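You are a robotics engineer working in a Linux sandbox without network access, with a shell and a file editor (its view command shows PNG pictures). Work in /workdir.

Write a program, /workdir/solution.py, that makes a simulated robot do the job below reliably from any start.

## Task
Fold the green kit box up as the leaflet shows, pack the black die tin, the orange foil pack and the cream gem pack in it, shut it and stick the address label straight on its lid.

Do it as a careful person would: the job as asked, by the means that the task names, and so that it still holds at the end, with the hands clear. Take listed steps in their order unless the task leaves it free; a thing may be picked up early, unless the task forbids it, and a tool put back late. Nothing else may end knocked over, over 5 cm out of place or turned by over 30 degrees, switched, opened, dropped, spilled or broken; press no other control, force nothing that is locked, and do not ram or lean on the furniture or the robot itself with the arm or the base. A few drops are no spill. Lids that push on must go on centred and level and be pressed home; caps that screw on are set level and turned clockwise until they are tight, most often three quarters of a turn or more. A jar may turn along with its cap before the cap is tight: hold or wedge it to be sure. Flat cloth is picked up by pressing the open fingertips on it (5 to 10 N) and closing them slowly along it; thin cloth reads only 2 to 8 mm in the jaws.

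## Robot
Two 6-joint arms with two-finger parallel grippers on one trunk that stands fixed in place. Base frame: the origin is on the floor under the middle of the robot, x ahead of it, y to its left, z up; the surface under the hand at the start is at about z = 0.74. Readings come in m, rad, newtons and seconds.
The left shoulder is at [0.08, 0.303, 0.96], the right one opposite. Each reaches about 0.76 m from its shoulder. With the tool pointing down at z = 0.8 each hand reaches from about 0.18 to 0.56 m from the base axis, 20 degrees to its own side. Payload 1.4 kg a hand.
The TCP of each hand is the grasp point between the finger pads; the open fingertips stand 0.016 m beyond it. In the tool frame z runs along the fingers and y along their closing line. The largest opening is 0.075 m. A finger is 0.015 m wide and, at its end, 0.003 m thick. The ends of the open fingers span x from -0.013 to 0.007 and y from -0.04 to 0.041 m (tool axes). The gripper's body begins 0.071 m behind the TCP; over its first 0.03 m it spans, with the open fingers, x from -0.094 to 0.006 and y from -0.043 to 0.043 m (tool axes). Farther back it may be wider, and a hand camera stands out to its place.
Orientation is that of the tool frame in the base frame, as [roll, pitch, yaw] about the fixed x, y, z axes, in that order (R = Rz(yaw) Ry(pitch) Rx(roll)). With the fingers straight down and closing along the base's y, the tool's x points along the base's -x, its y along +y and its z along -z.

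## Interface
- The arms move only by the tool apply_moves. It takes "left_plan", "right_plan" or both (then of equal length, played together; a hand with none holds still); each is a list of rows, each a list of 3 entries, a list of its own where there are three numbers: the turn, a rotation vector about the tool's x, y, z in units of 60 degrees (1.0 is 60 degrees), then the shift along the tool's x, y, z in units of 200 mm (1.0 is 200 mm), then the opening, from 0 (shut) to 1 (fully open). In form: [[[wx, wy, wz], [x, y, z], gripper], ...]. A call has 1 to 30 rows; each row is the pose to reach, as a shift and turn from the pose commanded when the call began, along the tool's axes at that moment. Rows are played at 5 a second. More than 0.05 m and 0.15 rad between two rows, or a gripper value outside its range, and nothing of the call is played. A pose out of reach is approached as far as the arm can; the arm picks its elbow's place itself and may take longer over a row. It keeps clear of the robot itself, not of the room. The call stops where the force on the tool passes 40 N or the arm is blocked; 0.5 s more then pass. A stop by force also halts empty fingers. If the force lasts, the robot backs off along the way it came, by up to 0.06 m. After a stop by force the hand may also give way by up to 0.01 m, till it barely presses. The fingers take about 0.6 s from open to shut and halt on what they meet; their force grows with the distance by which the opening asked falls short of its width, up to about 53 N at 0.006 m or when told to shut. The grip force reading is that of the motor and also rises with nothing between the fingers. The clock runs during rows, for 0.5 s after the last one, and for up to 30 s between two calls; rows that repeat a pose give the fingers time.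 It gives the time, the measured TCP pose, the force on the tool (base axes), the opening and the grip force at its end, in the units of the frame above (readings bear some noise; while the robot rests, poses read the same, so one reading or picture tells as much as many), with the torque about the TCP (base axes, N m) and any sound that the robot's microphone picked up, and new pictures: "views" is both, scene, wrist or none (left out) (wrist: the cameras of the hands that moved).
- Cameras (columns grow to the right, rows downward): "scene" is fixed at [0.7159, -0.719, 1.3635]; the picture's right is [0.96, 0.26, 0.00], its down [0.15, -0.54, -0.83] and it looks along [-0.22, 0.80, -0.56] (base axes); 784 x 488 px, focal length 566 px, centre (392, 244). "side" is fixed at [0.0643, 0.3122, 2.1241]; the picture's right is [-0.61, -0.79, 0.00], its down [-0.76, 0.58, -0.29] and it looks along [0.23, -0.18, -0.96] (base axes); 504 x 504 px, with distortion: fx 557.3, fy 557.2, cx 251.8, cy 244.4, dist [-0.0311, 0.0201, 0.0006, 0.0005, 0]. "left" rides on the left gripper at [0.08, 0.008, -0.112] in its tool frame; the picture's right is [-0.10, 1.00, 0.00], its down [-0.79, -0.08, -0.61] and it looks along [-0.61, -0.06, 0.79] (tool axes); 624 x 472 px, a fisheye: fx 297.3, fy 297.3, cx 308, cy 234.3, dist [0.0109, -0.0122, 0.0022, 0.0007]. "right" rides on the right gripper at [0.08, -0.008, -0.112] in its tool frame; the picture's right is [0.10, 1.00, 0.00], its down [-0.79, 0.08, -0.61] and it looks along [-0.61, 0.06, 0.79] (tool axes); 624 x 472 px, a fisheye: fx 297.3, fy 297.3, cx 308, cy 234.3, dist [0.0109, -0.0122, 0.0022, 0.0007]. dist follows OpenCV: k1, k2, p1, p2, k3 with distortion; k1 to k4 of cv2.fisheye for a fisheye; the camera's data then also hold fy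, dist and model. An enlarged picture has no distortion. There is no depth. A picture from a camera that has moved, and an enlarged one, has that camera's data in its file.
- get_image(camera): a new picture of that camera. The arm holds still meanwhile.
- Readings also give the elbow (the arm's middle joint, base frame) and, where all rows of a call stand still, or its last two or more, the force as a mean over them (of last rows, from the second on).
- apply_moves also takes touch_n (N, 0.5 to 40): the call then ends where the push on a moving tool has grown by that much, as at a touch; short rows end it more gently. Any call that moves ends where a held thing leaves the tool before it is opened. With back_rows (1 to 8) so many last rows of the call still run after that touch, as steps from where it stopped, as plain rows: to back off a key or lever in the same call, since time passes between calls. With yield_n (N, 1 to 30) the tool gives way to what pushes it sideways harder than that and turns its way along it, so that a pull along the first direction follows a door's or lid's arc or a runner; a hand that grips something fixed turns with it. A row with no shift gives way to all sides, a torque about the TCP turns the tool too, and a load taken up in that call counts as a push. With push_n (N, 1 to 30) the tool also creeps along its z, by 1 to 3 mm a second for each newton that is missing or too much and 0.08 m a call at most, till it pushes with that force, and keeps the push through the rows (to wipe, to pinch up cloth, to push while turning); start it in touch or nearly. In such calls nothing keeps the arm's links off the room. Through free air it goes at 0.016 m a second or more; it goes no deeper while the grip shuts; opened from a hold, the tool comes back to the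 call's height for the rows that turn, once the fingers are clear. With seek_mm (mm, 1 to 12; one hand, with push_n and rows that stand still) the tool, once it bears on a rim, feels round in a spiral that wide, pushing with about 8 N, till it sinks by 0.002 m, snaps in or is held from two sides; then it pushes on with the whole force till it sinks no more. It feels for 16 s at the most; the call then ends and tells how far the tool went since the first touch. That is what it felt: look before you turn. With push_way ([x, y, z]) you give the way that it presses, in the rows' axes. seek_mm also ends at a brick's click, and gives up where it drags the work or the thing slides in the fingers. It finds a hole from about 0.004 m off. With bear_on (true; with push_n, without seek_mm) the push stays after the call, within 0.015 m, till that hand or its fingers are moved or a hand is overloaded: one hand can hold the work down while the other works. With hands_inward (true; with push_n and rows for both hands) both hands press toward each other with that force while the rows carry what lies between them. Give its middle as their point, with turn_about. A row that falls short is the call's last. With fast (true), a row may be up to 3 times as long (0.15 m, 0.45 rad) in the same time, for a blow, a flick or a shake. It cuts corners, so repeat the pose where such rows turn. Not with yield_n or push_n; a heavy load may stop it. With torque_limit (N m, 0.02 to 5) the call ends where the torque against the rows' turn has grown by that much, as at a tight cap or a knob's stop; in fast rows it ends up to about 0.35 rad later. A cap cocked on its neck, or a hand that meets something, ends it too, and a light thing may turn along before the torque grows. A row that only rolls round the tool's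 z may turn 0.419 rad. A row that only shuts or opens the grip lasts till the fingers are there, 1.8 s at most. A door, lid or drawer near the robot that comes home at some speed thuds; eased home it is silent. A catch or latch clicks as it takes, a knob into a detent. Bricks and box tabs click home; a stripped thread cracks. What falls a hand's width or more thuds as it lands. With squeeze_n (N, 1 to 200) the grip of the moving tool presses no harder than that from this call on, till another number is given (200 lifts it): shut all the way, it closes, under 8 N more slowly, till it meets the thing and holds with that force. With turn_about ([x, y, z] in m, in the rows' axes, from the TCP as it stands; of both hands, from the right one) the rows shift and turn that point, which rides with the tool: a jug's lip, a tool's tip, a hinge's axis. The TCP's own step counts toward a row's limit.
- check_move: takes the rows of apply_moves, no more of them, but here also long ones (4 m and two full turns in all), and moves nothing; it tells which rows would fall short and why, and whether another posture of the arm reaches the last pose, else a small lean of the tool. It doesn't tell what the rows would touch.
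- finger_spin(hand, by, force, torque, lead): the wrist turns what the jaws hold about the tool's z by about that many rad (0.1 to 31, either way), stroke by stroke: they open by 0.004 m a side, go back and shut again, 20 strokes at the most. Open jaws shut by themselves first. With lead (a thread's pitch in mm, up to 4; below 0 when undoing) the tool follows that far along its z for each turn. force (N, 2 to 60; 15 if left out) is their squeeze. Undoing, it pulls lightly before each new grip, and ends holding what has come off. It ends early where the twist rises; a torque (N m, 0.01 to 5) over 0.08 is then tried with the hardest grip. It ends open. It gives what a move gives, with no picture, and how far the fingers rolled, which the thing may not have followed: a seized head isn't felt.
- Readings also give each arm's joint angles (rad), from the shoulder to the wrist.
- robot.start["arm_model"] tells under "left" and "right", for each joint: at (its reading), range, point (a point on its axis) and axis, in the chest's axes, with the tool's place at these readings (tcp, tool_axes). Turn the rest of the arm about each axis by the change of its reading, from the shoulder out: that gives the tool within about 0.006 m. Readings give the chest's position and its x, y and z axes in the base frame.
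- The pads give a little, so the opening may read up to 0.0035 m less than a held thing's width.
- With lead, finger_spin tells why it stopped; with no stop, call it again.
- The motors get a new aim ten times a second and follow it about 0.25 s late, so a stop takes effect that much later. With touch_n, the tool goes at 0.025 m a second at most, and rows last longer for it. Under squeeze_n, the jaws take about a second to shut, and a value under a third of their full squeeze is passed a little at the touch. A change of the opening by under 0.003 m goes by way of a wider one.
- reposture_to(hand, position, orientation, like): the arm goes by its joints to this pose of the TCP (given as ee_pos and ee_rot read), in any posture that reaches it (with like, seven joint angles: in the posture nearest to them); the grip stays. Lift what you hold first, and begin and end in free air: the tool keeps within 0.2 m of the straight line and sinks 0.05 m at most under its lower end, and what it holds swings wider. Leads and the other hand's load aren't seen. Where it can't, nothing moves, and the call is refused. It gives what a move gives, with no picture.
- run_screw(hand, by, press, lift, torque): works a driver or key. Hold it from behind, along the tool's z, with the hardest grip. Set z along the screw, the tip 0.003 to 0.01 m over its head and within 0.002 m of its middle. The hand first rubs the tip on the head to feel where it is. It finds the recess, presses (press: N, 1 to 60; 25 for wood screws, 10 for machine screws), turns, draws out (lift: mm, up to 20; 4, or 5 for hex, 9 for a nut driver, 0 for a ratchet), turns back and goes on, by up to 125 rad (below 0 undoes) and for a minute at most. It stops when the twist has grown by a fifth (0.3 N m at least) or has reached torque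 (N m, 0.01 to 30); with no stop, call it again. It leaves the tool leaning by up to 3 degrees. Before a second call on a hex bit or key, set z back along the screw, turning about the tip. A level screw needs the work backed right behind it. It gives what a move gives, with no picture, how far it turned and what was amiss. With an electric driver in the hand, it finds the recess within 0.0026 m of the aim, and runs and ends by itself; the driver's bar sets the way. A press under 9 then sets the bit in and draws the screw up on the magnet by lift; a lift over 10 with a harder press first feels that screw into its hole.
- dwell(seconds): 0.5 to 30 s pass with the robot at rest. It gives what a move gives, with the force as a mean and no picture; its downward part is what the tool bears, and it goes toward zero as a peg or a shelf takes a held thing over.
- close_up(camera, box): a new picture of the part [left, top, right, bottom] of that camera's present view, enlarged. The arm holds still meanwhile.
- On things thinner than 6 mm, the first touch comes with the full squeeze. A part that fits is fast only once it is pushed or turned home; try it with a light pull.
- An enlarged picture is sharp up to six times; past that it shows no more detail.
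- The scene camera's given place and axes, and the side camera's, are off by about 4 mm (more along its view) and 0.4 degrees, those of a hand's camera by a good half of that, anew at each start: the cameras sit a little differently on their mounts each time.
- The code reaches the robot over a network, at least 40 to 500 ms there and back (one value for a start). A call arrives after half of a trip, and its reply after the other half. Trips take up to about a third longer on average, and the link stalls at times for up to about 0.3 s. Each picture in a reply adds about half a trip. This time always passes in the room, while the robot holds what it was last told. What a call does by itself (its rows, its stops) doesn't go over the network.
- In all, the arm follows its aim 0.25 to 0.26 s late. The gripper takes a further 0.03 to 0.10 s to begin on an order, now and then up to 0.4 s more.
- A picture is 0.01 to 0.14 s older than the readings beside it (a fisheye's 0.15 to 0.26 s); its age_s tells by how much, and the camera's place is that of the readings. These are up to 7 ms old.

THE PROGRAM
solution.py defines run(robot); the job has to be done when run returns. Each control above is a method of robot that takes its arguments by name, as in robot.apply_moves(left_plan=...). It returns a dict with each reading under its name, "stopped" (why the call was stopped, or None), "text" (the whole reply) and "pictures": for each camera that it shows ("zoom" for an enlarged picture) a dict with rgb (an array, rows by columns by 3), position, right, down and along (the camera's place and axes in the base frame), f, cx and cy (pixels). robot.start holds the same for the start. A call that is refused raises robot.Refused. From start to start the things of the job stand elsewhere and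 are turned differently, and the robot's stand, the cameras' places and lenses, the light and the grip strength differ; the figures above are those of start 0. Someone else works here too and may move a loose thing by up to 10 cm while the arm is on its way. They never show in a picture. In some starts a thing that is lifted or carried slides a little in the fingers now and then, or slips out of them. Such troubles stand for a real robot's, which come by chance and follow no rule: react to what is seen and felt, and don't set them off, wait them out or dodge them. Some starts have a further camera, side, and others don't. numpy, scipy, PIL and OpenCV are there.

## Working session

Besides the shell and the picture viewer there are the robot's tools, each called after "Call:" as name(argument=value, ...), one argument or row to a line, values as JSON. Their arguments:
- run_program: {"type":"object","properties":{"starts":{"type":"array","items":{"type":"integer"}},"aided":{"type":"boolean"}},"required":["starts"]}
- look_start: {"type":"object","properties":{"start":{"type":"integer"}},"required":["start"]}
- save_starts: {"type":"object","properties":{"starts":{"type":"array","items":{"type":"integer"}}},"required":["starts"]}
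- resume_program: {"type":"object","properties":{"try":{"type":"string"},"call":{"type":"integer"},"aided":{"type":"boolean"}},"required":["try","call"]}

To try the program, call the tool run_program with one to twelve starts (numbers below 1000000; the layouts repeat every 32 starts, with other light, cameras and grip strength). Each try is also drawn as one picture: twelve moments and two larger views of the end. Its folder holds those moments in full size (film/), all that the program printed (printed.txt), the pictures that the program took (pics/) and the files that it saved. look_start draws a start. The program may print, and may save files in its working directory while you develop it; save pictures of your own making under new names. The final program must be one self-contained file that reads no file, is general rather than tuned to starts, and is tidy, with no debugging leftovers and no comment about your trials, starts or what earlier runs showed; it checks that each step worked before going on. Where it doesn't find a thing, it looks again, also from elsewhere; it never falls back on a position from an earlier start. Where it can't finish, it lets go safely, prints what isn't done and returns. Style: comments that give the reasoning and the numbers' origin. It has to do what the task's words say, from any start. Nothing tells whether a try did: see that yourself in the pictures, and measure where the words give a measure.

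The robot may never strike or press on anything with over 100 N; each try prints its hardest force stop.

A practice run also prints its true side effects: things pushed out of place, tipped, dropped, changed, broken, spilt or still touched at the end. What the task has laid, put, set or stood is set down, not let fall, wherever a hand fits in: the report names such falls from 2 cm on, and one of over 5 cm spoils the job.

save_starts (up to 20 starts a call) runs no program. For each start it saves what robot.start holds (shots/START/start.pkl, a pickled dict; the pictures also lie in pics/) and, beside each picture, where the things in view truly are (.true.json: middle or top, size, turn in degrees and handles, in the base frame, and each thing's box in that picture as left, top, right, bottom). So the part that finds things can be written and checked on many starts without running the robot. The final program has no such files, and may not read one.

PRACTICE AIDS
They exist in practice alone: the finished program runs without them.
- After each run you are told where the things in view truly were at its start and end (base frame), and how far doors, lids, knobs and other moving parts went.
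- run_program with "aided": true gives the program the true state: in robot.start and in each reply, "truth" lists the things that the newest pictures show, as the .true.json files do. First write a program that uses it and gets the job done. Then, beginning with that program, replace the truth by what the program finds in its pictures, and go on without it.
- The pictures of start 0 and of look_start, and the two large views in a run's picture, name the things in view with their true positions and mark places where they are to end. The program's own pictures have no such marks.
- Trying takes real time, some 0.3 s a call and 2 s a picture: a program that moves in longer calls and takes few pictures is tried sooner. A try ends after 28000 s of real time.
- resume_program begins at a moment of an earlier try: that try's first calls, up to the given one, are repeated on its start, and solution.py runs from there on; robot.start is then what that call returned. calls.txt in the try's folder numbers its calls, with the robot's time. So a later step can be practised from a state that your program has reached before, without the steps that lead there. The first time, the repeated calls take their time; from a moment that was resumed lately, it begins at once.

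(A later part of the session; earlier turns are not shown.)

```bash
cd /workdir; cat src/3_see.py
```

```text
# ---------------------------------------------------------------------------- seeing

WOOD = np.array([200, 170, 130])  # all pictures are balanced so that the table has this colour


def tints(colours):
    """Green over red and green over blue, as logarithms: light and shade cancel in them."""
    red, green, blue = np.moveaxis(np.log(colours + 6), -1, 0)
    return green - red, green - blue


def is_card(colours):
    # The card has both tints over 0.3, the teal board under 0.15, the table one below 0.
    return np.minimum(*tints(colours)) > 0.18


def is_wood(colours):
    over_red, over_blue = tints(colours)
    return (over_red > -0.3) & (over_red < -0.05) & (over_blue > 0.16) & (over_blue < 0.45)


def is_label(colours):
    over_red, over_blue = tints(colours)
    return (abs(over_red) < 0.13) & (abs(over_blue) < 0.14) & (colours[..., 2] > 110)


def is_ground(colours):
    """What the goods may lie on: card, the table or the teal board, which is no redder than green."""
    return is_card(colours) | (colours[..., 1] > 65) & (is_wood(colours) | (tints(colours)[0] > -0.03))


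def is_dull(colours):
    """Card, board and deep shade: all but the table, whose tint a pack's shaded side may have."""
    return (tints(colours)[0] > -0.03) | (colours[..., 0] < 45)


def is_tin(colours):
    # Its black may glare as bright as the table, so it is told mostly by its size.
    return ~is_ground(colours) & ((tints(colours)[0] > -0.35) | (colours[..., 0] < 90))


def is_foil(colours):
    return (tints(colours)[0] < -0.12) & (colours[..., 0] > 45) & ~is_wood(colours)


def is_gem(colours):
    return (tints(colours)[0] > -0.3) & (colours[..., 1] > 70) & ~is_ground(colours)


class View:
    """A picture, with its camera's true pose as far as that is known."""

    def __init__(self, picture, rig, arm, gains):
        self.lens, self.arm, self.gains = picture, arm, gains
        self.prepare()
        self.given = camera_pose(picture)
        if arm:
            self.posture = arm.posture(arm.reading)
            self.camera = self.placed(arm.errors)
        else:
            self.camera = self.given @ rig.scene_error
        self.doubt = np.repeat([0.15, 0.7], 3)  # what is left after the arms are measured
        self.balls = [np.concatenate(part) for part in zip(*(a.balls() for a in rig.arms))]

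    def prepare(self):
        """Balance the colours on the table's wood, which fills much of any picture."""
        image = np.ascontiguousarray(self.lens['rgb'] * self.gains, np.float32)
        sample = image[::4, ::4].reshape(-1, 3)
        wood = sample[is_wood(sample) & (sample[:, 1] > 50)]
        if len(wood) > len(sample) / 20:
            image = image * np.float32(WOOD / np.median(wood, 0))
        # Opening wipes out the thin bright lines of print and cut edges and leaves steps alone.
        self.image = cv2.morphologyEx(image, cv2.MORPH_OPEN, np.ones((3, 3), np.uint8))

    def cast(self):
        """The gains that undo the camera's colour cast: on the table, the reddest third is bare wood."""
        ground = grid(np.arange(340, 640, 6), np.arange(-560, 560, 6))
        column, row = self.pixels(ground[self.sees(ground)])
        colours = self.lens['rgb'][row.astype(int), column.astype(int)]
        gains = WOOD / np.median(colours[colours[:, 0] >= np.percentile(colours[:, 0], 67)], 0)
        return gains / gains[1]

    def placed(self, errors):
        return self.arm.bent(self.posture, errors) @ self.arm.mount @ twist(errors[MOUNT])

    @property
    def eye(self):
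        return self.camera[:3, 3]

    def pixels(self, points):
        x, y, z = np.moveaxis(carry(inverse(self.camera), points), -1, 0)
        if self.lens.get('model') == 'fisheye':
            radius = np.maximum(np.hypot(x, y), 1e-6)
            angle = np.arctan2(radius, z)
            scale = angle * np.polyval(np.r_[self.lens['dist'][::-1], 1], angle ** 2) / radius
        else:
            scale = 1 / np.maximum(z, 1e-3)
            if self.lens.get('dist') is not None:
                k1, k2, _, _, k3 = self.lens['dist']  # the skew terms come to under a pixel
                scale = scale * np.polyval([k3, k2, k1, 1], np.minimum((x * x + y * y) * scale ** 2, 2))
        return (x * scale * self.lens['f'] + self.lens['cx'],
                y * scale * self.lens.get('fy', self.lens['f']) + self.lens['cy'])

    def colours(self, points):
        """The colours at a two-dimensional array of points."""
        column, row = (part.astype(np.float32) for part in self.pixels(points))
        return cv2.remap(self.image, column, row, cv2.INTER_LINEAR, borderMode=cv2.BORDER_REPLICATE)

    def sees(self, points):
        """Which points lie in the picture with no part of the robot before them."""
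        column, row = self.pixels(points)
        height, width = self.lens['rgb'].shape[:2]
        rays, distance = unit(points - self.eye), norm(points - self.eye)
        # A fisheye's corners are black from 62 degrees off its axis.
        free = ((column > 3) & (column < width - 4) & (row > 3) & (row < height - 4)
                & (rays @ self.camera[:3, 2] > cos(60)))
        for centre, radius in zip(self.balls[0] - self.eye, self.balls[1]):
            if norm(centre) > radius + 25:  # leaves out the camera's own housing
                along = np.clip(rays @ centre, 0, distance)
                free &= centre @ centre - along * (2 * (rays @ centre) - along) > radius ** 2
        return free


class Sheet:
    """A thing made of flat panels joined by creases, where it stands and how it is folded.

    Each panel is given as its parent, a point on its crease, the way from the crease out
    over the panel, and its outline, all as they lie when the sheet is flat. A pack is a sheet
    of one thick panel. Around it lies any colour but its own, unless around tells which.
    """

    def __init__(self, panels, thickness, has_colour, around=None):
        self.panels, self.thickness = panels, thickness
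        self.has_colour, self.around = has_colour, around
        self.names = list(panels)
        self.place, self.angles = np.eye(4), dict.fromkeys(self.names[1:], 0.)
        self.outlines = [np.array(panel[3], float) for panel in panels.values()]
        self.corner = np.vstack(self.outlines).min(0) - 3
        size = (np.vstack(self.outlines).max(0) + 5 - self.corner).astype(int)
        self.owner = np.full(size[::-1], -1, np.int32)  # the panel at each mm of the flat sheet
        self.moves = np.eye(len(panels), dtype=bool)  # which panels ride on which crease
        rim = []
        for i, (outline, (parent, *_)) in enumerate(zip(self.outlines, panels.values())):
            cv2.fillPoly(self.owner, [np.round(outline - self.corner).astype(np.int32)], i)
            if parent:
                self.moves[:, i] |= self.moves[:, self.names.index(parent)]
            way = np.sign(cv2.contourArea(outline.astype(np.float32), True))
            for a, b in zip(outline, np.roll(outline, -1, 0)):
                along, count = unit(b - a), int(norm(b - a) / 5)
                rim += [(i, *(a + (b - a) * (k + 0.5) / count), way * along[1], -way * along[0])
                        for k in range(count)]
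        self.rim = np.array(rim)  # a point every 5 mm: its panel, its place and its way outward
        cells = np.round(self.rim[:, 1:3] + 1.9 * self.rim[:, 3:] - self.corner).astype(int)
        own, beside = self.rim[:, 0].astype(int), self.owner[cells[:, 1], cells[:, 0]]
        self.is_cut = (beside < 0) | ~(self.moves | self.moves.T)[own, beside]  # or else a crease

    def is_outside(self, colours):
        return self.around(colours) if self.around else ~self.has_colour(colours)

    def folded(self, angles):
        """For each panel, the pose that takes its flat points to where these angles put them."""
        frames = {}
        for name, (parent, crease, out, _) in self.panels.items():
            turn = np.array([out[1], -out[0], 0, 0, 0, 0.]) * angles.get(name, 0)
            hinge = np.r_[crease, self.thickness / 2]
            frames[name] = frames.get(parent, np.eye(4)) @ twist(turn, hinge)
        return frames

    def frames(self):
        return self.place @ np.array(list(self.folded(self.angles).values()))

    def overlap(self, centres, radii):
        """How deep any of these balls reaches over the rim of any panel."""
        frames = self.frames()[self.rim[:, 0].astype(int), :3]
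        points = np.einsum('nij,nj->ni', frames[:, :, :2], self.rim[:, 1:3]) + frames[:, :, 3]
        return (radii - norm(points[:, None] - centres)).max()

    def cast(self, frames, eye, points):
        """For the ray through each point: the first panel met, or -1, and how far off that is."""
        rays = unit(points - eye)
        first, nearest = np.full(len(rays), -1), np.full(len(rays), 1e6)
        for i, frame in enumerate(frames):
            start, ways = carry(inverse(frame), eye), rays @ frame[:3, :3]
            far = (self.thickness / 2 - start[2]) / np.where(abs(ways[:, 2]) > 1e-6, ways[:, 2], 1e-6)
            cells = np.clip(start[:2] + ways[:, :2] * far[:, None] - self.corner + 0.5,
                            0, np.array(self.owner.shape[::-1]) - 1).astype(int)
            met = (self.owner[cells[:, 1], cells[:, 0]] == i) & (far > 0) & (far < nearest)
            first[met], nearest[met] = i, far[met]
        return first, nearest

    def edges(self, view, cover=None, only=None):
        """The points of the panels' rims that should show as edges in a view.

        Gives each one's panel, its place, the way across it as the camera sees it, the size
        of a pixel there, whether more of the sheet lies beyond it, and whether the cut lies before it.
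        """
        frames = self.frames()
        chosen = slice(None) if only is None else only[self.rim[:, 0].astype(int)]
        rim = self.rim[chosen]
        panel = rim[:, 0].astype(int)
        axes = frames[panel, :3]
        flat = np.c_[rim[:, 1:3], np.full(len(panel), self.thickness / 2), np.ones(len(panel))]
        middle = np.einsum('nij,nj->ni', axes, flat)
        out, up = np.einsum('nij,nj->ni', axes[:, :, :2], rim[:, 3:]), axes[:, :, 2]
        distance = norm(middle - view.eye)
        across = unit(np.cross(np.cross(up, out), middle - view.eye))
        across *= np.sign((across * out).sum(1))[:, None]
        # Of a thick rim's two edges the outer one bounds what is seen.
        points = middle + up * (np.sign((across * up).sum(1)) * self.thickness / 2)[:, None]
        pixel = distance / view.lens['f']
        aside = across * 3 * pixel[:, None]
        met, far = self.cast(frames, view.eye, np.vstack([middle - out, middle - aside, points + aside]))
        (_, inside, outside), (before, _, beyond) = met.reshape(3, -1), far.reshape(3, -1)
        # Between two panels an edge shows only if they face different ways or stand apart.
        normals = frames[:, :3, 2]
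        behind = view.eye + unit(points + aside - view.eye) * beyond[:, None] - middle
        shows = ((outside < 0) | ((normals[inside] * normals[outside]).sum(1) < cos(35))
                 | (abs((behind * up).sum(1)) > 8))
        # From 2 pixels on, the cut of the card shows as a brown band. Before more card its outer
        # side is the clear one, before the table its inner side.
        banded = (self.is_cut[chosen] & (self.has_colour is is_card) & (((view.eye - middle) * out).sum(1) > 0)
                  & (self.thickness * abs((across * up).sum(1)) > 2.2 * pixel))
        points = np.where((banded & (outside < 0))[:, None], 2 * middle - points, points)
        banded &= outside >= 0
        shows = (shows & (inside >= 0) | banded) & (before > distance - 6) & view.sees(points)
        if cover:
            shows &= cover.cast(cover.frames(), view.eye, points)[1] > distance - 6
        return [part[shows] for part in (panel, points, across, pixel, outside >= 0, banded)]

    def match(self, view, reach, cover=None, only=None):
        """Search up to reach pixels across each edge; give the edges with how far off each is."""
        panel, points, across, pixel, inner, banded = self.edges(view, cover, only)
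        if not len(panel):
            return panel, points, across, pixel, np.zeros(0)
        offsets = np.arange(-reach - 3, reach + 4)
        colours = view.colours(points[:, None] + (across * pixel[:, None])[:, None] * offsets[:, None])
        own = ~self.is_outside(colours)
        slope = norm(colours[:, 2:] - colours[:, :-2])
        before, peak, after = slope[:, 1:-3], slope[:, 2:-2], slope[:, 3:-1]
        contrast = peak / (norm(colours[:, 3:-3]) + 20)
        fits = (np.where(banded[:, None], ~own[:, 1:-5], own[:, :-6]) & (own[:, 6:] == inner[:, None])
                & (peak >= before) & (peak > after) & (contrast > 0.07))
        worth = fits * np.minimum(contrast, 0.5) * np.exp(-(offsets[3:-3] / reach) ** 2)
        best = (np.arange(len(panel)), worth.argmax(1))
        fraction = (before - after)[best] / np.minimum(2 * (before - 2 * peak + after)[best], -1e-6)
        return panel, points, across, pixel, np.where(fits[best], best[1] - reach + fraction, np.nan)

    def fit(self, views, place_doubt, angle_doubts=None, reaches=(12, 8, 5, 3, 2), cover=None, only=None):
        """Move the sheet, its creases and the cameras till its edges lie on the pictures' edges.

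        Each may go about as far as its doubt, the sheet's being turns and shifts in its own axes.
        Gives the share of the edges that were found, their number, and the covariance left.
        """
        creases = list(angle_doubts or {})
        doubts = np.r_[place_doubt, [angle_doubts[c] for c in creases], *(v.doubt for v in views)]
        prior, moved = np.diag(1 / np.maximum(doubts, 1e-3) ** 2), np.zeros(len(doubts))
        for reach in reaches:
            frames, slopes, misses, expected = self.frames(), [], [], 0
            for k, view in enumerate(views):
                found = self.match(view, reach, cover, only)
                expected += len(found[0])
                panel, points, across, pixel, miss = (part[np.isfinite(found[4])] for part in found)

                def effect(centre):
                    turn = np.radians(np.cross(points - centre, across))
                    return np.c_[turn, across] / pixel[:, None]

                slope = np.zeros((len(miss), len(doubts)))
                slope[:, :6] = effect(self.place[:3, 3]) @ np.kron(np.eye(2), self.place[:3, :3])
                for j, name in enumerate(creases):
                    i, (_, crease, out, _) = self.names.index(name), self.panels[name]
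                    turn = effect(carry(frames[i], np.r_[crease, self.thickness / 2]))[:, :3]
                    slope[:, 6 + j] = self.moves[i, panel] * (turn @ frames[i, :3, :2] @ (out[1], -out[0]))
                first = 6 + len(creases) + 6 * k
                slope[:, first:first + 6] = -effect(view.eye)
                slopes.append(slope)
                misses.append(miss)
            slope, miss, step = np.vstack(slopes), np.concatenate(misses), np.zeros(len(doubts))
            for scale in (1, 0.5, 0.3, 0.3):
                # Far-off matches count less and less. A point counts as good to 1.5 pixels,
                # since neighbours err together.
                weight = 1 / (1 + ((miss - slope @ step) / (scale * reach)) ** 2) ** 2 / 1.5 ** 2
                covariance = np.linalg.inv(slope.T * weight @ slope + prior)
                step = covariance @ (slope.T * weight @ miss - prior @ moved)
            moved += step
            self.place = self.place @ twist(step[:6])
            for name, change in zip(creases, step[6:]):
                self.angles[name] += change
            for view, change in zip(views, step[6 + len(creases):].reshape(-1, 6)):
                view.camera = twist(change, view.eye) @ view.camera
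        count = int((abs(miss - slope @ step) < 1.5).sum())
        return count / max(expected, 1), count, covariance

    def scan(self, views, choices, only):
        """Take that choice of crease angles at which most edges of the given panels are found.

        The first choice is the expected one, and each 7 degrees from it cost one point of an edge.
        """
        scores = []
        for choice in choices:
            self.angles.update(choice)
            misses = np.concatenate([self.match(view, 7, only=only)[4] for view in views])
            surprise = sum(abs(choice[name] - choices[0][name]) for name in choice) / 7
            scores.append(np.nan_to_num(0.7 - abs(misses) / 10, nan=-0.5).sum() - surprise)
        self.angles.update(choices[int(np.argmax(scores))])

    def riding(self, creases):
        """Which panels move with any of these creases."""
        return self.moves[[self.names.index(name) for name in creases]].any(0)

    def search(self, views, radius, turns, cell):
        """Put the sheet where its silhouette best covers its colour, within a radius and turns.

        The pictures are laid on the plane that the sheet stands on, where a shift of the sheet
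        is nearly a shift of its silhouette. Gives the match, 1 for a perfect one.
        """
        centre, start = self.place[:3, 3].copy(), self.place
        half = int(norm(np.vstack(self.outlines)).max() / cell) + 8
        steps = np.arange(-half - radius // cell, half + radius // cell + 1) * cell
        ground = grid(centre[0] + steps, centre[1] + steps, centre[2])
        maps = [[view.sees(ground) * (test(view.colours(ground)) - np.float32(0.5))
                 for test in (self.has_colour, self.is_outside)] for view in views]
        best = (-np.inf, start)
        for turn in turns:
            self.place, score = twist(np.r_[Z * turn, 0, 0, 0], centre) @ start, 0
            for view, evidence in zip(views, maps):
                shape = np.zeros((2 * half + 1,) * 2, np.uint8)
                for frame, outline in zip(self.frames(), self.outlines):
                    corners = carry(frame, [(*p, z) for p in outline for z in (0, self.thickness)])
                    height = view.eye[2] - centre[2]
                    stretch = height / np.maximum(view.eye[2] - corners[:, 2:], height / 3)
                    cells = ((view.eye + (corners - view.eye) * stretch - centre) / cell + half)[:, 1::-1]
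                    cv2.fillConvexPoly(shape, cv2.convexHull(np.round(cells).astype(np.int32)), 1)
                ring = cv2.dilate(shape, np.ones((9, 9), np.uint8)) - shape
                for part, test in zip((shape, ring), evidence):
                    score = score + cv2.matchTemplate(test, part.astype(np.float32), cv2.TM_CCORR) / part.sum()
            _, top, _, (column, row) = cv2.minMaxLoc(score)
            if top > best[0]:
                best = (top, pose(place=(steps[row + half], steps[column + half], 0)) @ self.place)
        self.place = best[1]
        return best[0] / len(views)


def mirrored(half):
    return half + [(-x, y) for x, y in half[::-1]]


def slab(length, width, thickness, *colours):
    outline = mirrored([(length / 2, -width / 2), (length / 2, width / 2)])
    return Sheet({'slab': (None, (0, 0), Y, outline)}, thickness, *colours)


def address_label():
    """90 by 60 mm, with y toward the end that is peeled last. It bends in thirds."""
    return Sheet({name: (parent, (0, y), Y, mirrored([(30, y), (30, y + 30)])) for name, parent, y in (
        ('held', None, -45), ('middle', 'held', -15), ('free', 'middle', 15))}, 0.2, is_label)


def sided(side, name):
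    return ('right ' if side > 0 else 'left ') + name


def side_wall(side, *angles):
    return dict(zip((sided(side, name) for name in ('outer wall', 'wall top', 'inner wall')), angles))


def kit_box():
    """The blank, measured from enlarged pictures of it. Its card is 3 mm thick."""
    panels = {
        'floor': (None, (0, 0), Y, mirrored([(98.4, -61.5), (98.4, 61.5)])),
        'front wall': ('floor', (0, -61.5), -Y, mirrored(
            [(0.1, -120.4), (7.4, -123.5), (10.5, -130.9), (95, -130.9), (95, -61.5)])),
        'back wall': ('floor', (0, 61.5), Y, mirrored([(95, 61.5), (95, 128.5), (88, 130.5)])),
        'lid': ('back wall', (0, 130.5), Y, mirrored([(86.8, 130.5), (86.8, 250.2)])),
        'flap': ('lid', (0, 250.2), Y, mirrored(
            [(82.1, 250.2), (82.2, 292.1), (78.6, 302.5), (71.4, 308.8), (62.7, 312)]))}
    right = {
        'front ear': ('front wall', 95, [(95, -128.9), (127.9, -126.6), (152.6, -112.9),
                                         (152.5, -69), (149, -65), (95, -65)]),
        'back ear': ('back wall', 95, [(95, 65), (149, 65), (152.4, 69), (152.3, 112.1),
                                       (127.3, 125.7), (95, 128.5)]),
        'outer wall': ('floor', 98.4, [(98.4, -61.5), (105, -63.2), (167.4, -62.8),
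                                       (167.4, 62.6), (105, 62.8), (98.4, 61.5)]),
        'wall top': ('outer wall', 167.4, [(167.4, -59), (174.1, -58.6), (174.1, 58.4), (167.4, 58.8)]),
        'inner wall': ('wall top', 174.1, [
            (174.1, -58.6), (241.2, -55.7), (241.2, -42), (245, -41), (245, -23), (241.2, -22),
            (241.2, 22), (245, 23), (245, 41), (241.2, 42), (241.2, 55.7), (174.1, 58.4)]),
        'wing': ('lid', 86.8, [(86.8, 130.5), (99.7, 135.8), (110.9, 141.4), (123.5, 152),
                               (135.9, 167), (146.8, 183.7), (146.8, 221.8), (86.8, 243)])}
    for side in (1, -1):
        for name, (parent, crease, outline) in right.items():
            panels[sided(side, name)] = (parent if parent in panels else sided(side, parent),
                                         (side * crease, 0), side * X, [(side * x, y) for x, y in outline])
    return Sheet(panels, 3, is_card)
```

```bash
cd /workdir; cat src/6_pack.py src/7_shut.py
```

```text
BOARD = 9  # the height of the board that the goods lie on
HALF_TURN = flat_pose(0, 0, 180)


class Good:
    """One of the goods: its model, and where and how it goes into the box.

    The jaws close across its width. The hand's bulk is on the side away from its camera, so
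    the hand is pitched to clear the side wall; lean tilts it toward the robot, or away, so
    that the thick roots of the fingers pass the back and the front wall.
    """

    def __init__(self, name, size, has_colour, squeeze, spot, pitches, lean):
        self.name, self.size, self.squeeze = name, size, squeeze
        self.spot, self.pitches, self.lean = spot, pitches, lean
        # Rounded edges take about 1.5 mm off its outline.
        self.model, self.seen = slab(size[0] - 1.5, size[1] - 1.5, size[2], has_colour, is_ground), False

    def is_in(self, arm):
        return abs(arm.width + 1 - self.size[1]) < 4  # the pads give about a mm

    def corners(self, place):
        return carry(place, [(*corner, z) for corner in self.model.outlines[0] for z in (0, self.size[2])])


def kit_goods():
    """Side by side they leave room for the fingers, and for the wings and the flap at the walls."""
    return [Good('die tin', (95, 52, 16), is_tin, 50, (25, -16), (16, 34), -6),
            Good('foil pack', (110, 34, 18), is_foil, 30, (18, 38), (16, 34), 17),
            Good('gem pack', (44, 60, 16), is_gem, 30, (-51, -12), (8, 26), -5)]


class Packing(Folding):
    """Laying the goods on the box's floor, with the left hand."""

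    def pack_goods(self):
        self.park(self.right, x=260)
        for good in kit_goods():
            self.pack(good)
        self.rest()

    def pack(self, good):
        for _ in range(6):
            try:
                self.find_good(good)
                corners = carry(inverse(self.box.place), good.corners(good.model.place))
                # The wings come down 84 mm from the middle, the flap 55 mm in front of it.
                if (abs(corners - (0, 3, 30)) < (82, 58, 38)).all():
                    return
                self.lay(good, self.pick(good))
            except (Blocked, Dropped):
                self.put_back(good)
        raise Unfinished(f'the {good.name} is not in the box')

    def put_back(self, good):
        """After a mishap, open the jaws; if they still hold the good, first take it back."""
        arm = self.left
        if good.is_in(arm) and arm.goal.width == 0:
            grasp = good.grasp.but(width=0)
            self.go({arm: self.way_to(grasp.shifted(Z * 15))})
            self.go({arm: [grasp]}, step=5)
        wide = arm.goal.but(width=min(JAWS, arm.width + 8))
        self.go({arm: [wide, wide, self.over(wide)]}, squeeze_n=200)
        self.rig.sync(arm)

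    def spot_good(self, good, view, near, radius):
        """Search round a spot; tells if the good's colour, size and edges are there."""
        model, before, fits = good.model, good.model.place, []
        for model.around in (is_dull, is_ground):
            model.place = flat_pose(*near, 0, BOARD / 2)
            score, found = model.search([view], radius, range(0, 180, 6), 3), model.place
            for turn in (0, 90):  # with its shaded sides the gem pack looks nearly square
                model.place = found @ flat_pose(0, 0, turn)
                share, count, _ = model.fit([view], np.array([1, 1, 8, 8, 8, 5]),
                                            reaches=(16, 12, 8, 5, 3, 2), cover=self.box)
                if share + score > 1.15 and share > 0.4 and score > 0.25 and count > 16 and -8 < model.place[2, 3] < 26:
                    fits.append((share + score, model.place, model.around))
        if not fits:
            model.place = before
            return False
        _, place, model.around = max(fits, key=lambda fit: fit[0])
        # One picture tells the height to about 4 mm; what the good lies on tells it better.
        beside = view.colours(carry(place, good.corners(np.eye(4))[None, ::2] * 1.25))[0]
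        height = (place[2, 3] if place[2, 3] > 16 else 0 if is_wood(beside).sum() > 2
                  else 3 if is_card(beside).sum() > 1 else BOARD)
        centre = view.eye + (place[:3, 3] - view.eye) * (view.eye[2] - height) / (view.eye[2] - place[2, 3])
        model.place = flat_pose(*centre[:2], yaw_of(place), height)
        model.fit([view], LYING * 3, reaches=(5, 3, 2), cover=self.box)
        good.seen = True
        return True

    def gate(self):
        """Left of the box, clear of its wing: the hand turns only outside of this pose."""
        return self.at((-240, -10, 110), (-16, 0), -X, None)

    def find_good(self, good):
        """Look where the good was last, then over the left of the table and into the box."""
        arm, box = self.left, self.box.place[:2, 3]
        spots = [(400, 420), (260, 330), (260, 500), (500, 320), (460, 520), (370, 250), (560, 430), (340, 560), box]
        for x, y in [good.model.place[:2, 3]] + spots if good.seen else spots:
            # In the box glare and shade are strong, and change with the angle of view.
            in_box = y - box[1] < 200
            goals = ([self.at((along, -20, 125), (-12, -6), -X) for along in (15, 60, -50)] if in_box
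                     else [self.overlook(arm, (x, y))])
            for goal in goals:
                self.go({arm: self.way_to(goal)}, rest=1)
                views = self.views() if in_box else [self.rig.view('left')]
                if in_box:
                    self.track(views, {})
                if self.spot_good(good, views[0], (x, y), 180):
                    return
        raise Unfinished(f'the {good.name} is nowhere to be seen')

    def way_to(self, goal):
        """The left hand's path to a goal, through the gate if just one end is over the box."""
        path = self.travel(self.left, goal)
        inside = [carry(inverse(self.box.place), end.tool[:3, 3])[0] > -150 for end in path[:2]]
        return path[:1] + [self.gate()] * int(inside[0] != inside[1]) + path[1:]

    def plan_grasp(self, good):
        """The grasp in reach that is most like the hand's pose in the box."""
        least, most = good.pitches
        choices = []
        for place in (good.model.place, good.model.place @ HALF_TURN):
            for pitch in range(least - 8, most + 9, 4):
                for roll in range(-12, 13, 3):
                    grasp = aim(place, (-1, 0, 3 + abs(sin(roll)) * good.size[1] / 6), (-pitch, roll), -X,
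                                min(JAWS, good.size[1] + 22), (6, 0, 16))
                    camera = carry(grasp.tool, (105, 0, -130))  # is to stay 80 mm from the trunk
                    cost = (abs(pitch - least) + 3 * abs(roll) + 3 * max(0, least - pitch, pitch - most)
                            + max(0, TRUNK + 80 - camera[0]))
                    choices.append((cost, grasp))
        for _, grasp in sorted(choices, key=lambda choice: choice[0]):
            bulk = (part[2 * len(FINGER_BALLS):] for part in self.left.balls(grasp))
            # The balls are about 15 mm larger than the parts that they cover.
            if (self.left.reaches(grasp, grasp.shifted(Z * 50)) and self.box.overlap(*bulk) < 15
                    and self.clears_wall(self.left, grasp)):
                return grasp
        raise Unfinished(f'the {good.name} is out of reach')

    def pick(self, good):
        """Take the good up; gives its pose in the tool's frame."""
        arm = self.left
        for _ in range(4):  # it may be moved while the hand is on its way
            grasp, before = self.plan_grasp(good), good.model.place
            self.go({arm: self.way_to(grasp.shifted(Z * 50))}, rest=1)
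            if not self.spot_good(good, self.rig.view('left'), before[:2, 3], 120):
                self.find_good(good)
            elif norm(good.model.place[:2, 3] - before[:2, 3]) < 15:
                break
        grasp = good.grasp = self.plan_grasp(good)
        self.go({arm: [grasp.shifted(Z * 25), grasp]}, step=12)
        self.go({arm: [grasp.but(width=0)]}, squeeze_n=good.squeeze)
        if not good.is_in(arm):
            raise Blocked(f'the jaws missed the {good.name}')
        # The pads square the good to themselves, and centre it between them.
        held = inverse(arm.tool) @ good.model.place
        held = held @ HALF_TURN if held[0, 0] > 0 else held
        pitch = atan(held[2, 0], -held[0, 0])
        return pose(rotation(Y * (180 + pitch)), held[:3, 3] * (1, 0, 1))

    def lay(self, good, held):
        arm, width = self.left, good.size[1]

        def there(z, part=1, x=good.spot[0]):
            # Where the hand cannot be pitched as it needs, the good comes down on one end first.
            pitch = atan(held[2, 0], -held[0, 0])
            tilt = rotation(X * good.lean * part) @ rotation(Y * (pitch - np.clip(pitch, *good.pitches)))
            spot = pose(tilt, (x, good.spot[1] * part - 10 * (1 - part), 0))
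            spot[2, 3] = 3 + z - good.corners(spot)[:, 2].min()
            return Goal(self.box.place @ spot @ inverse(held), 0)

        self.go({arm: [self.over(arm.goal, 40)]}, rest=1, carrying=True)
        held = self.in_hand(good, held)
        self.go({arm: [self.over(arm.goal, 100), there(95, 0, -240), there(90, 0)]}, rest=1, carrying=True)
        held = self.in_hand(good, held)
        self.go({arm: [there(55, 0.5), there(12)]}, carrying=True)
        self.go({arm: [there(1)]}, step=5)
        good.model.place = self.box.place @ flat_pose(*good.spot, 0, 3)
        self.go({arm: [there(1).but(width=width + 5)]}, squeeze_n=200)
        self.go({arm: [goal.but(width=width + 5) for goal in (there(25), there(60, 0.5), there(100, 0))]})

    def in_hand(self, good, held):
        """See whether the good has slid or swung between the pads, which is all that it can do."""
        arm, view = self.left, self.rig.view('left')
        if not good.is_in(arm):
            raise Dropped(good.name)
        good.model.place = arm.tool @ held
        share, count, _ = good.model.fit([view], np.array([0.5, 5, 0.5, 12, 0.5, 2]), reaches=(24, 12, 8, 5, 3, 2))
        return inverse(arm.tool) @ good.model.place if share > 0.65 and count > 12 else held

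class Shutting(Packing):
    """Folding the lid's flap and wings and tucking them in."""

    def prepare_lid(self):
        """The flap is folded only halfway: its spring is to hold the lid shut."""
        self.fold_till('flap', 48, self.fold_flap, 108)
        for side in (-1, 1):
            self.fold_till(sided(side, 'wing'), 85, lambda to: self.fold_wing(side, to), 154)

    def shut_lid(self):
        self.until(lambda: self.angles['lid'] + self.angles['back wall'] > 176 and self.angles['flap'] > 70,
                   self.tuck_lid, 'the lid is not shut')

    def lid_panel(self, name, back, lid, angle=0):
        return self.panel(name, {'back wall': back, 'lid': lid, **({} if name == 'lid' else {name: angle})})

    def fold_flap(self, to):
        """The left hand holds the lid while the right one bends the flap at its top."""
        arm, holder = self.right, self.left

        def held(back, lid, force=0):
            return self.at(carry(self.lid_panel('lid', back, lid), (-68, 188.5, 1.5)), (-70, 90 - back - lid), -X,
                           force=-Z * force)

        def at(angle, clear=3, push=1):
            flap = self.lid_panel('flap', 89, 0, angle)
            return self.at(carry(flap, (15, 298.2, -clear)), (50, -np.interp(angle, (0, 60), (8, 25))), X,
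                           force=flap[:3, 2] * push * resistance(angle, 164, 48))

        right, near = self.box.place[:3, 0], -self.box.place[:3, 1]
        self.pinch(holder, held(self.angles['back wall'], self.angles['lid']), 44, 140, 95)
        self.go({holder: [held(89, 0, 6)]})
        self.go({arm: [self.over(arm.goal, 130), at(0, 20).shifted(right * 120 + near * 60),
                       at(0, 20).shifted(right * 100), at(0, 20)]})
        for part in np.array_split(np.linspace(0, to, 10), 2):
            self.go({arm: [at(angle) for angle in part]})
        self.go({arm: [at(angle, push=0) for angle in np.linspace(to - 15, 50, 4)] + [at(50, 25, 0)]})
        self.go({arm: [arm.goal.shifted(right * 130), self.aside(arm)]})
        self.release(holder, 30, 100)
        self.rest({'flap': 57})

    def fold_wing(self, side, to):
        """Push a wing round, low on the lid, which gives a little; the other hand holds the box."""
        arm, name = self.arm(side), sided(side, 'wing')
        self.hold_front(self.arm(-side), 12, 38, 47, 50)
        back, lid = self.angles['back wall'], self.angles['lid']

        def at(angle, radius=48, clear=3, push=1, give=1):
            stages = (0, 15, 60, 90, 120, 170)
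            wing = self.lid_panel(name, back + give * (np.interp(angle, stages, (back, 90, 90, 88, 84, 84)) - back),
                                  lid + give * np.interp(angle, stages, (0, 4, 3, 0, -2, -4)), angle)
            return self.at(carry(wing, (side * (86.8 + radius), 192.5, -clear)),
                           (side * 55, -np.interp(angle, (20, 90), (10, 45))), side * X,
                           force=wing[:3, 2] * push * resistance(angle, 107, 48))

        self.go({arm: [self.over(arm.goal, 130), self.at((side * 185, -10, 135), (side * 40, 0), side * X),
                       at(0, 95, 18), at(0, 50, 18)]})
        for part in np.array_split(np.linspace(0, to, 14), 4):
            self.go({arm: [at(angle) for angle in part]})
        self.rig.wait(3)
        self.go({arm: [at(angle, push=0, give=0.3) for angle in np.linspace(to - 20, 75, 5)]
                 + [at(75, clear=50, push=0, give=0)]})
        self.release(self.arm(-side))
        self.rest({name: 92})

    def tuck_lid(self, to=110):
        """Lower the lid, and push its flap in behind the front wall on the way.

        The box slides at 3 N, so the left hand's outer fingertip presses on the side wall. Its
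        inner one keeps the lid from springing up, and at last rolls it down.
        """
        arm, holder, back, gap = self.right, self.left, 84.4, 74

        def top(lid, force=26, z=0):
            slope = 180 - back - lid
            rise = 57.7 * sin(slope) / cos(slope) + 1.5 / cos(slope) - 1.9  # of the lid, 58 mm from its crease
            return self.at((along, 16, 72 + z), (-np.degrees(np.arcsin(rise / gap)), -8), NEAR, gap,
                           fingertip(NEAR, -X, gap, 2), -Z * force)

        def on_flap(lid, angle, force=0, clear=3, radius=16, x=30):
            flap = self.lid_panel('flap', back, lid, angle)
            return self.at(carry(flap, (x, 250.2 + radius, -clear)), (52, -15), X, force=flap[:3, 2] * force)

        def face(lid, angle, force=0, clear=3):
            return on_flap(lid, angle, force, clear, 43, -35)

        rest, along = np.clip(self.angles['flap'], 35, 70), -93
        start = min(self.angles['lid'] + self.angles['back wall'] - back - 3, 55)
        self.go({arm: self.travel(arm, on_flap(start, rest, 0, 20), 240)})
        self.go({arm: [on_flap(start, rest)] + [on_flap(lid, rest, 2.5) for lid in np.linspace(start, 59, 7)[1:]]})
        self.go({holder: self.travel(holder, top(57, 0, 20), 150)})
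        for _ in range(3):  # the wall's top is 7 mm wide, and a push in free air would swing the tip off it
            self.go({holder: [top(57, 0, 3), top(57, 0, -2)]}, step=6, rest=1)
            self.go({holder: [top(57, 10), top(57, 18), top(57)]})
            off = self.miss(holder)
            if off[2] > -8:
                break
            self.go({holder: [top(57, 0, 20)]})
            along += 3 if off[0] < -6 else -3
        else:
            raise Blocked('the left hand finds no hold on the side wall')
        self.go({arm: [on_flap(55, rest, 0, 26), face(55, rest, 0, 26)]})
        force = 5.2
        self.go({arm: [face(55, angle, force * (angle - rest) / (to - rest)) for angle in np.linspace(rest, to, 7)]},
                step=15, rest=1)
        for _ in range(2):  # the flap clears the front wall from 98 degrees on
            lag = self.miss(holder)[1] - self.miss(arm)[1]
            if lag > 4:
                force += min(lag, 7) / 3.5
                self.go({arm: [face(56, to, force)]}, rest=1)
        self.go({arm: [face(62, to, force), face(67, to, force), face(71, to - 3, force - 0.5)],
                 holder: [top(64), top(70), top(75)]})
        self.go({arm: [face(70, 100, 0, 20), face(66, 100, 0, 30).shifted(Z * 20), self.aside(arm, 200, -80, 140)]})
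        self.look({'lid': 70, 'flap': 97})
        if self.angles['flap'] < 72:  # it lies on the wall; pressing on would spoil both creases
            self.go({holder: [top(60, 10), top(57, 0, 5), top(57, 0, 70)]})
            raise Blocked('the flap has missed the box')
        for part in ((80, 88), (94, 98)):
            self.go({holder: [top(lid) for lid in part]})
        self.rig.wait(5)
        self.go({holder: [top(96, 0, 5), top(96, 0, 70)]})
        self.rest({'lid': 96, 'flap': 84})
```

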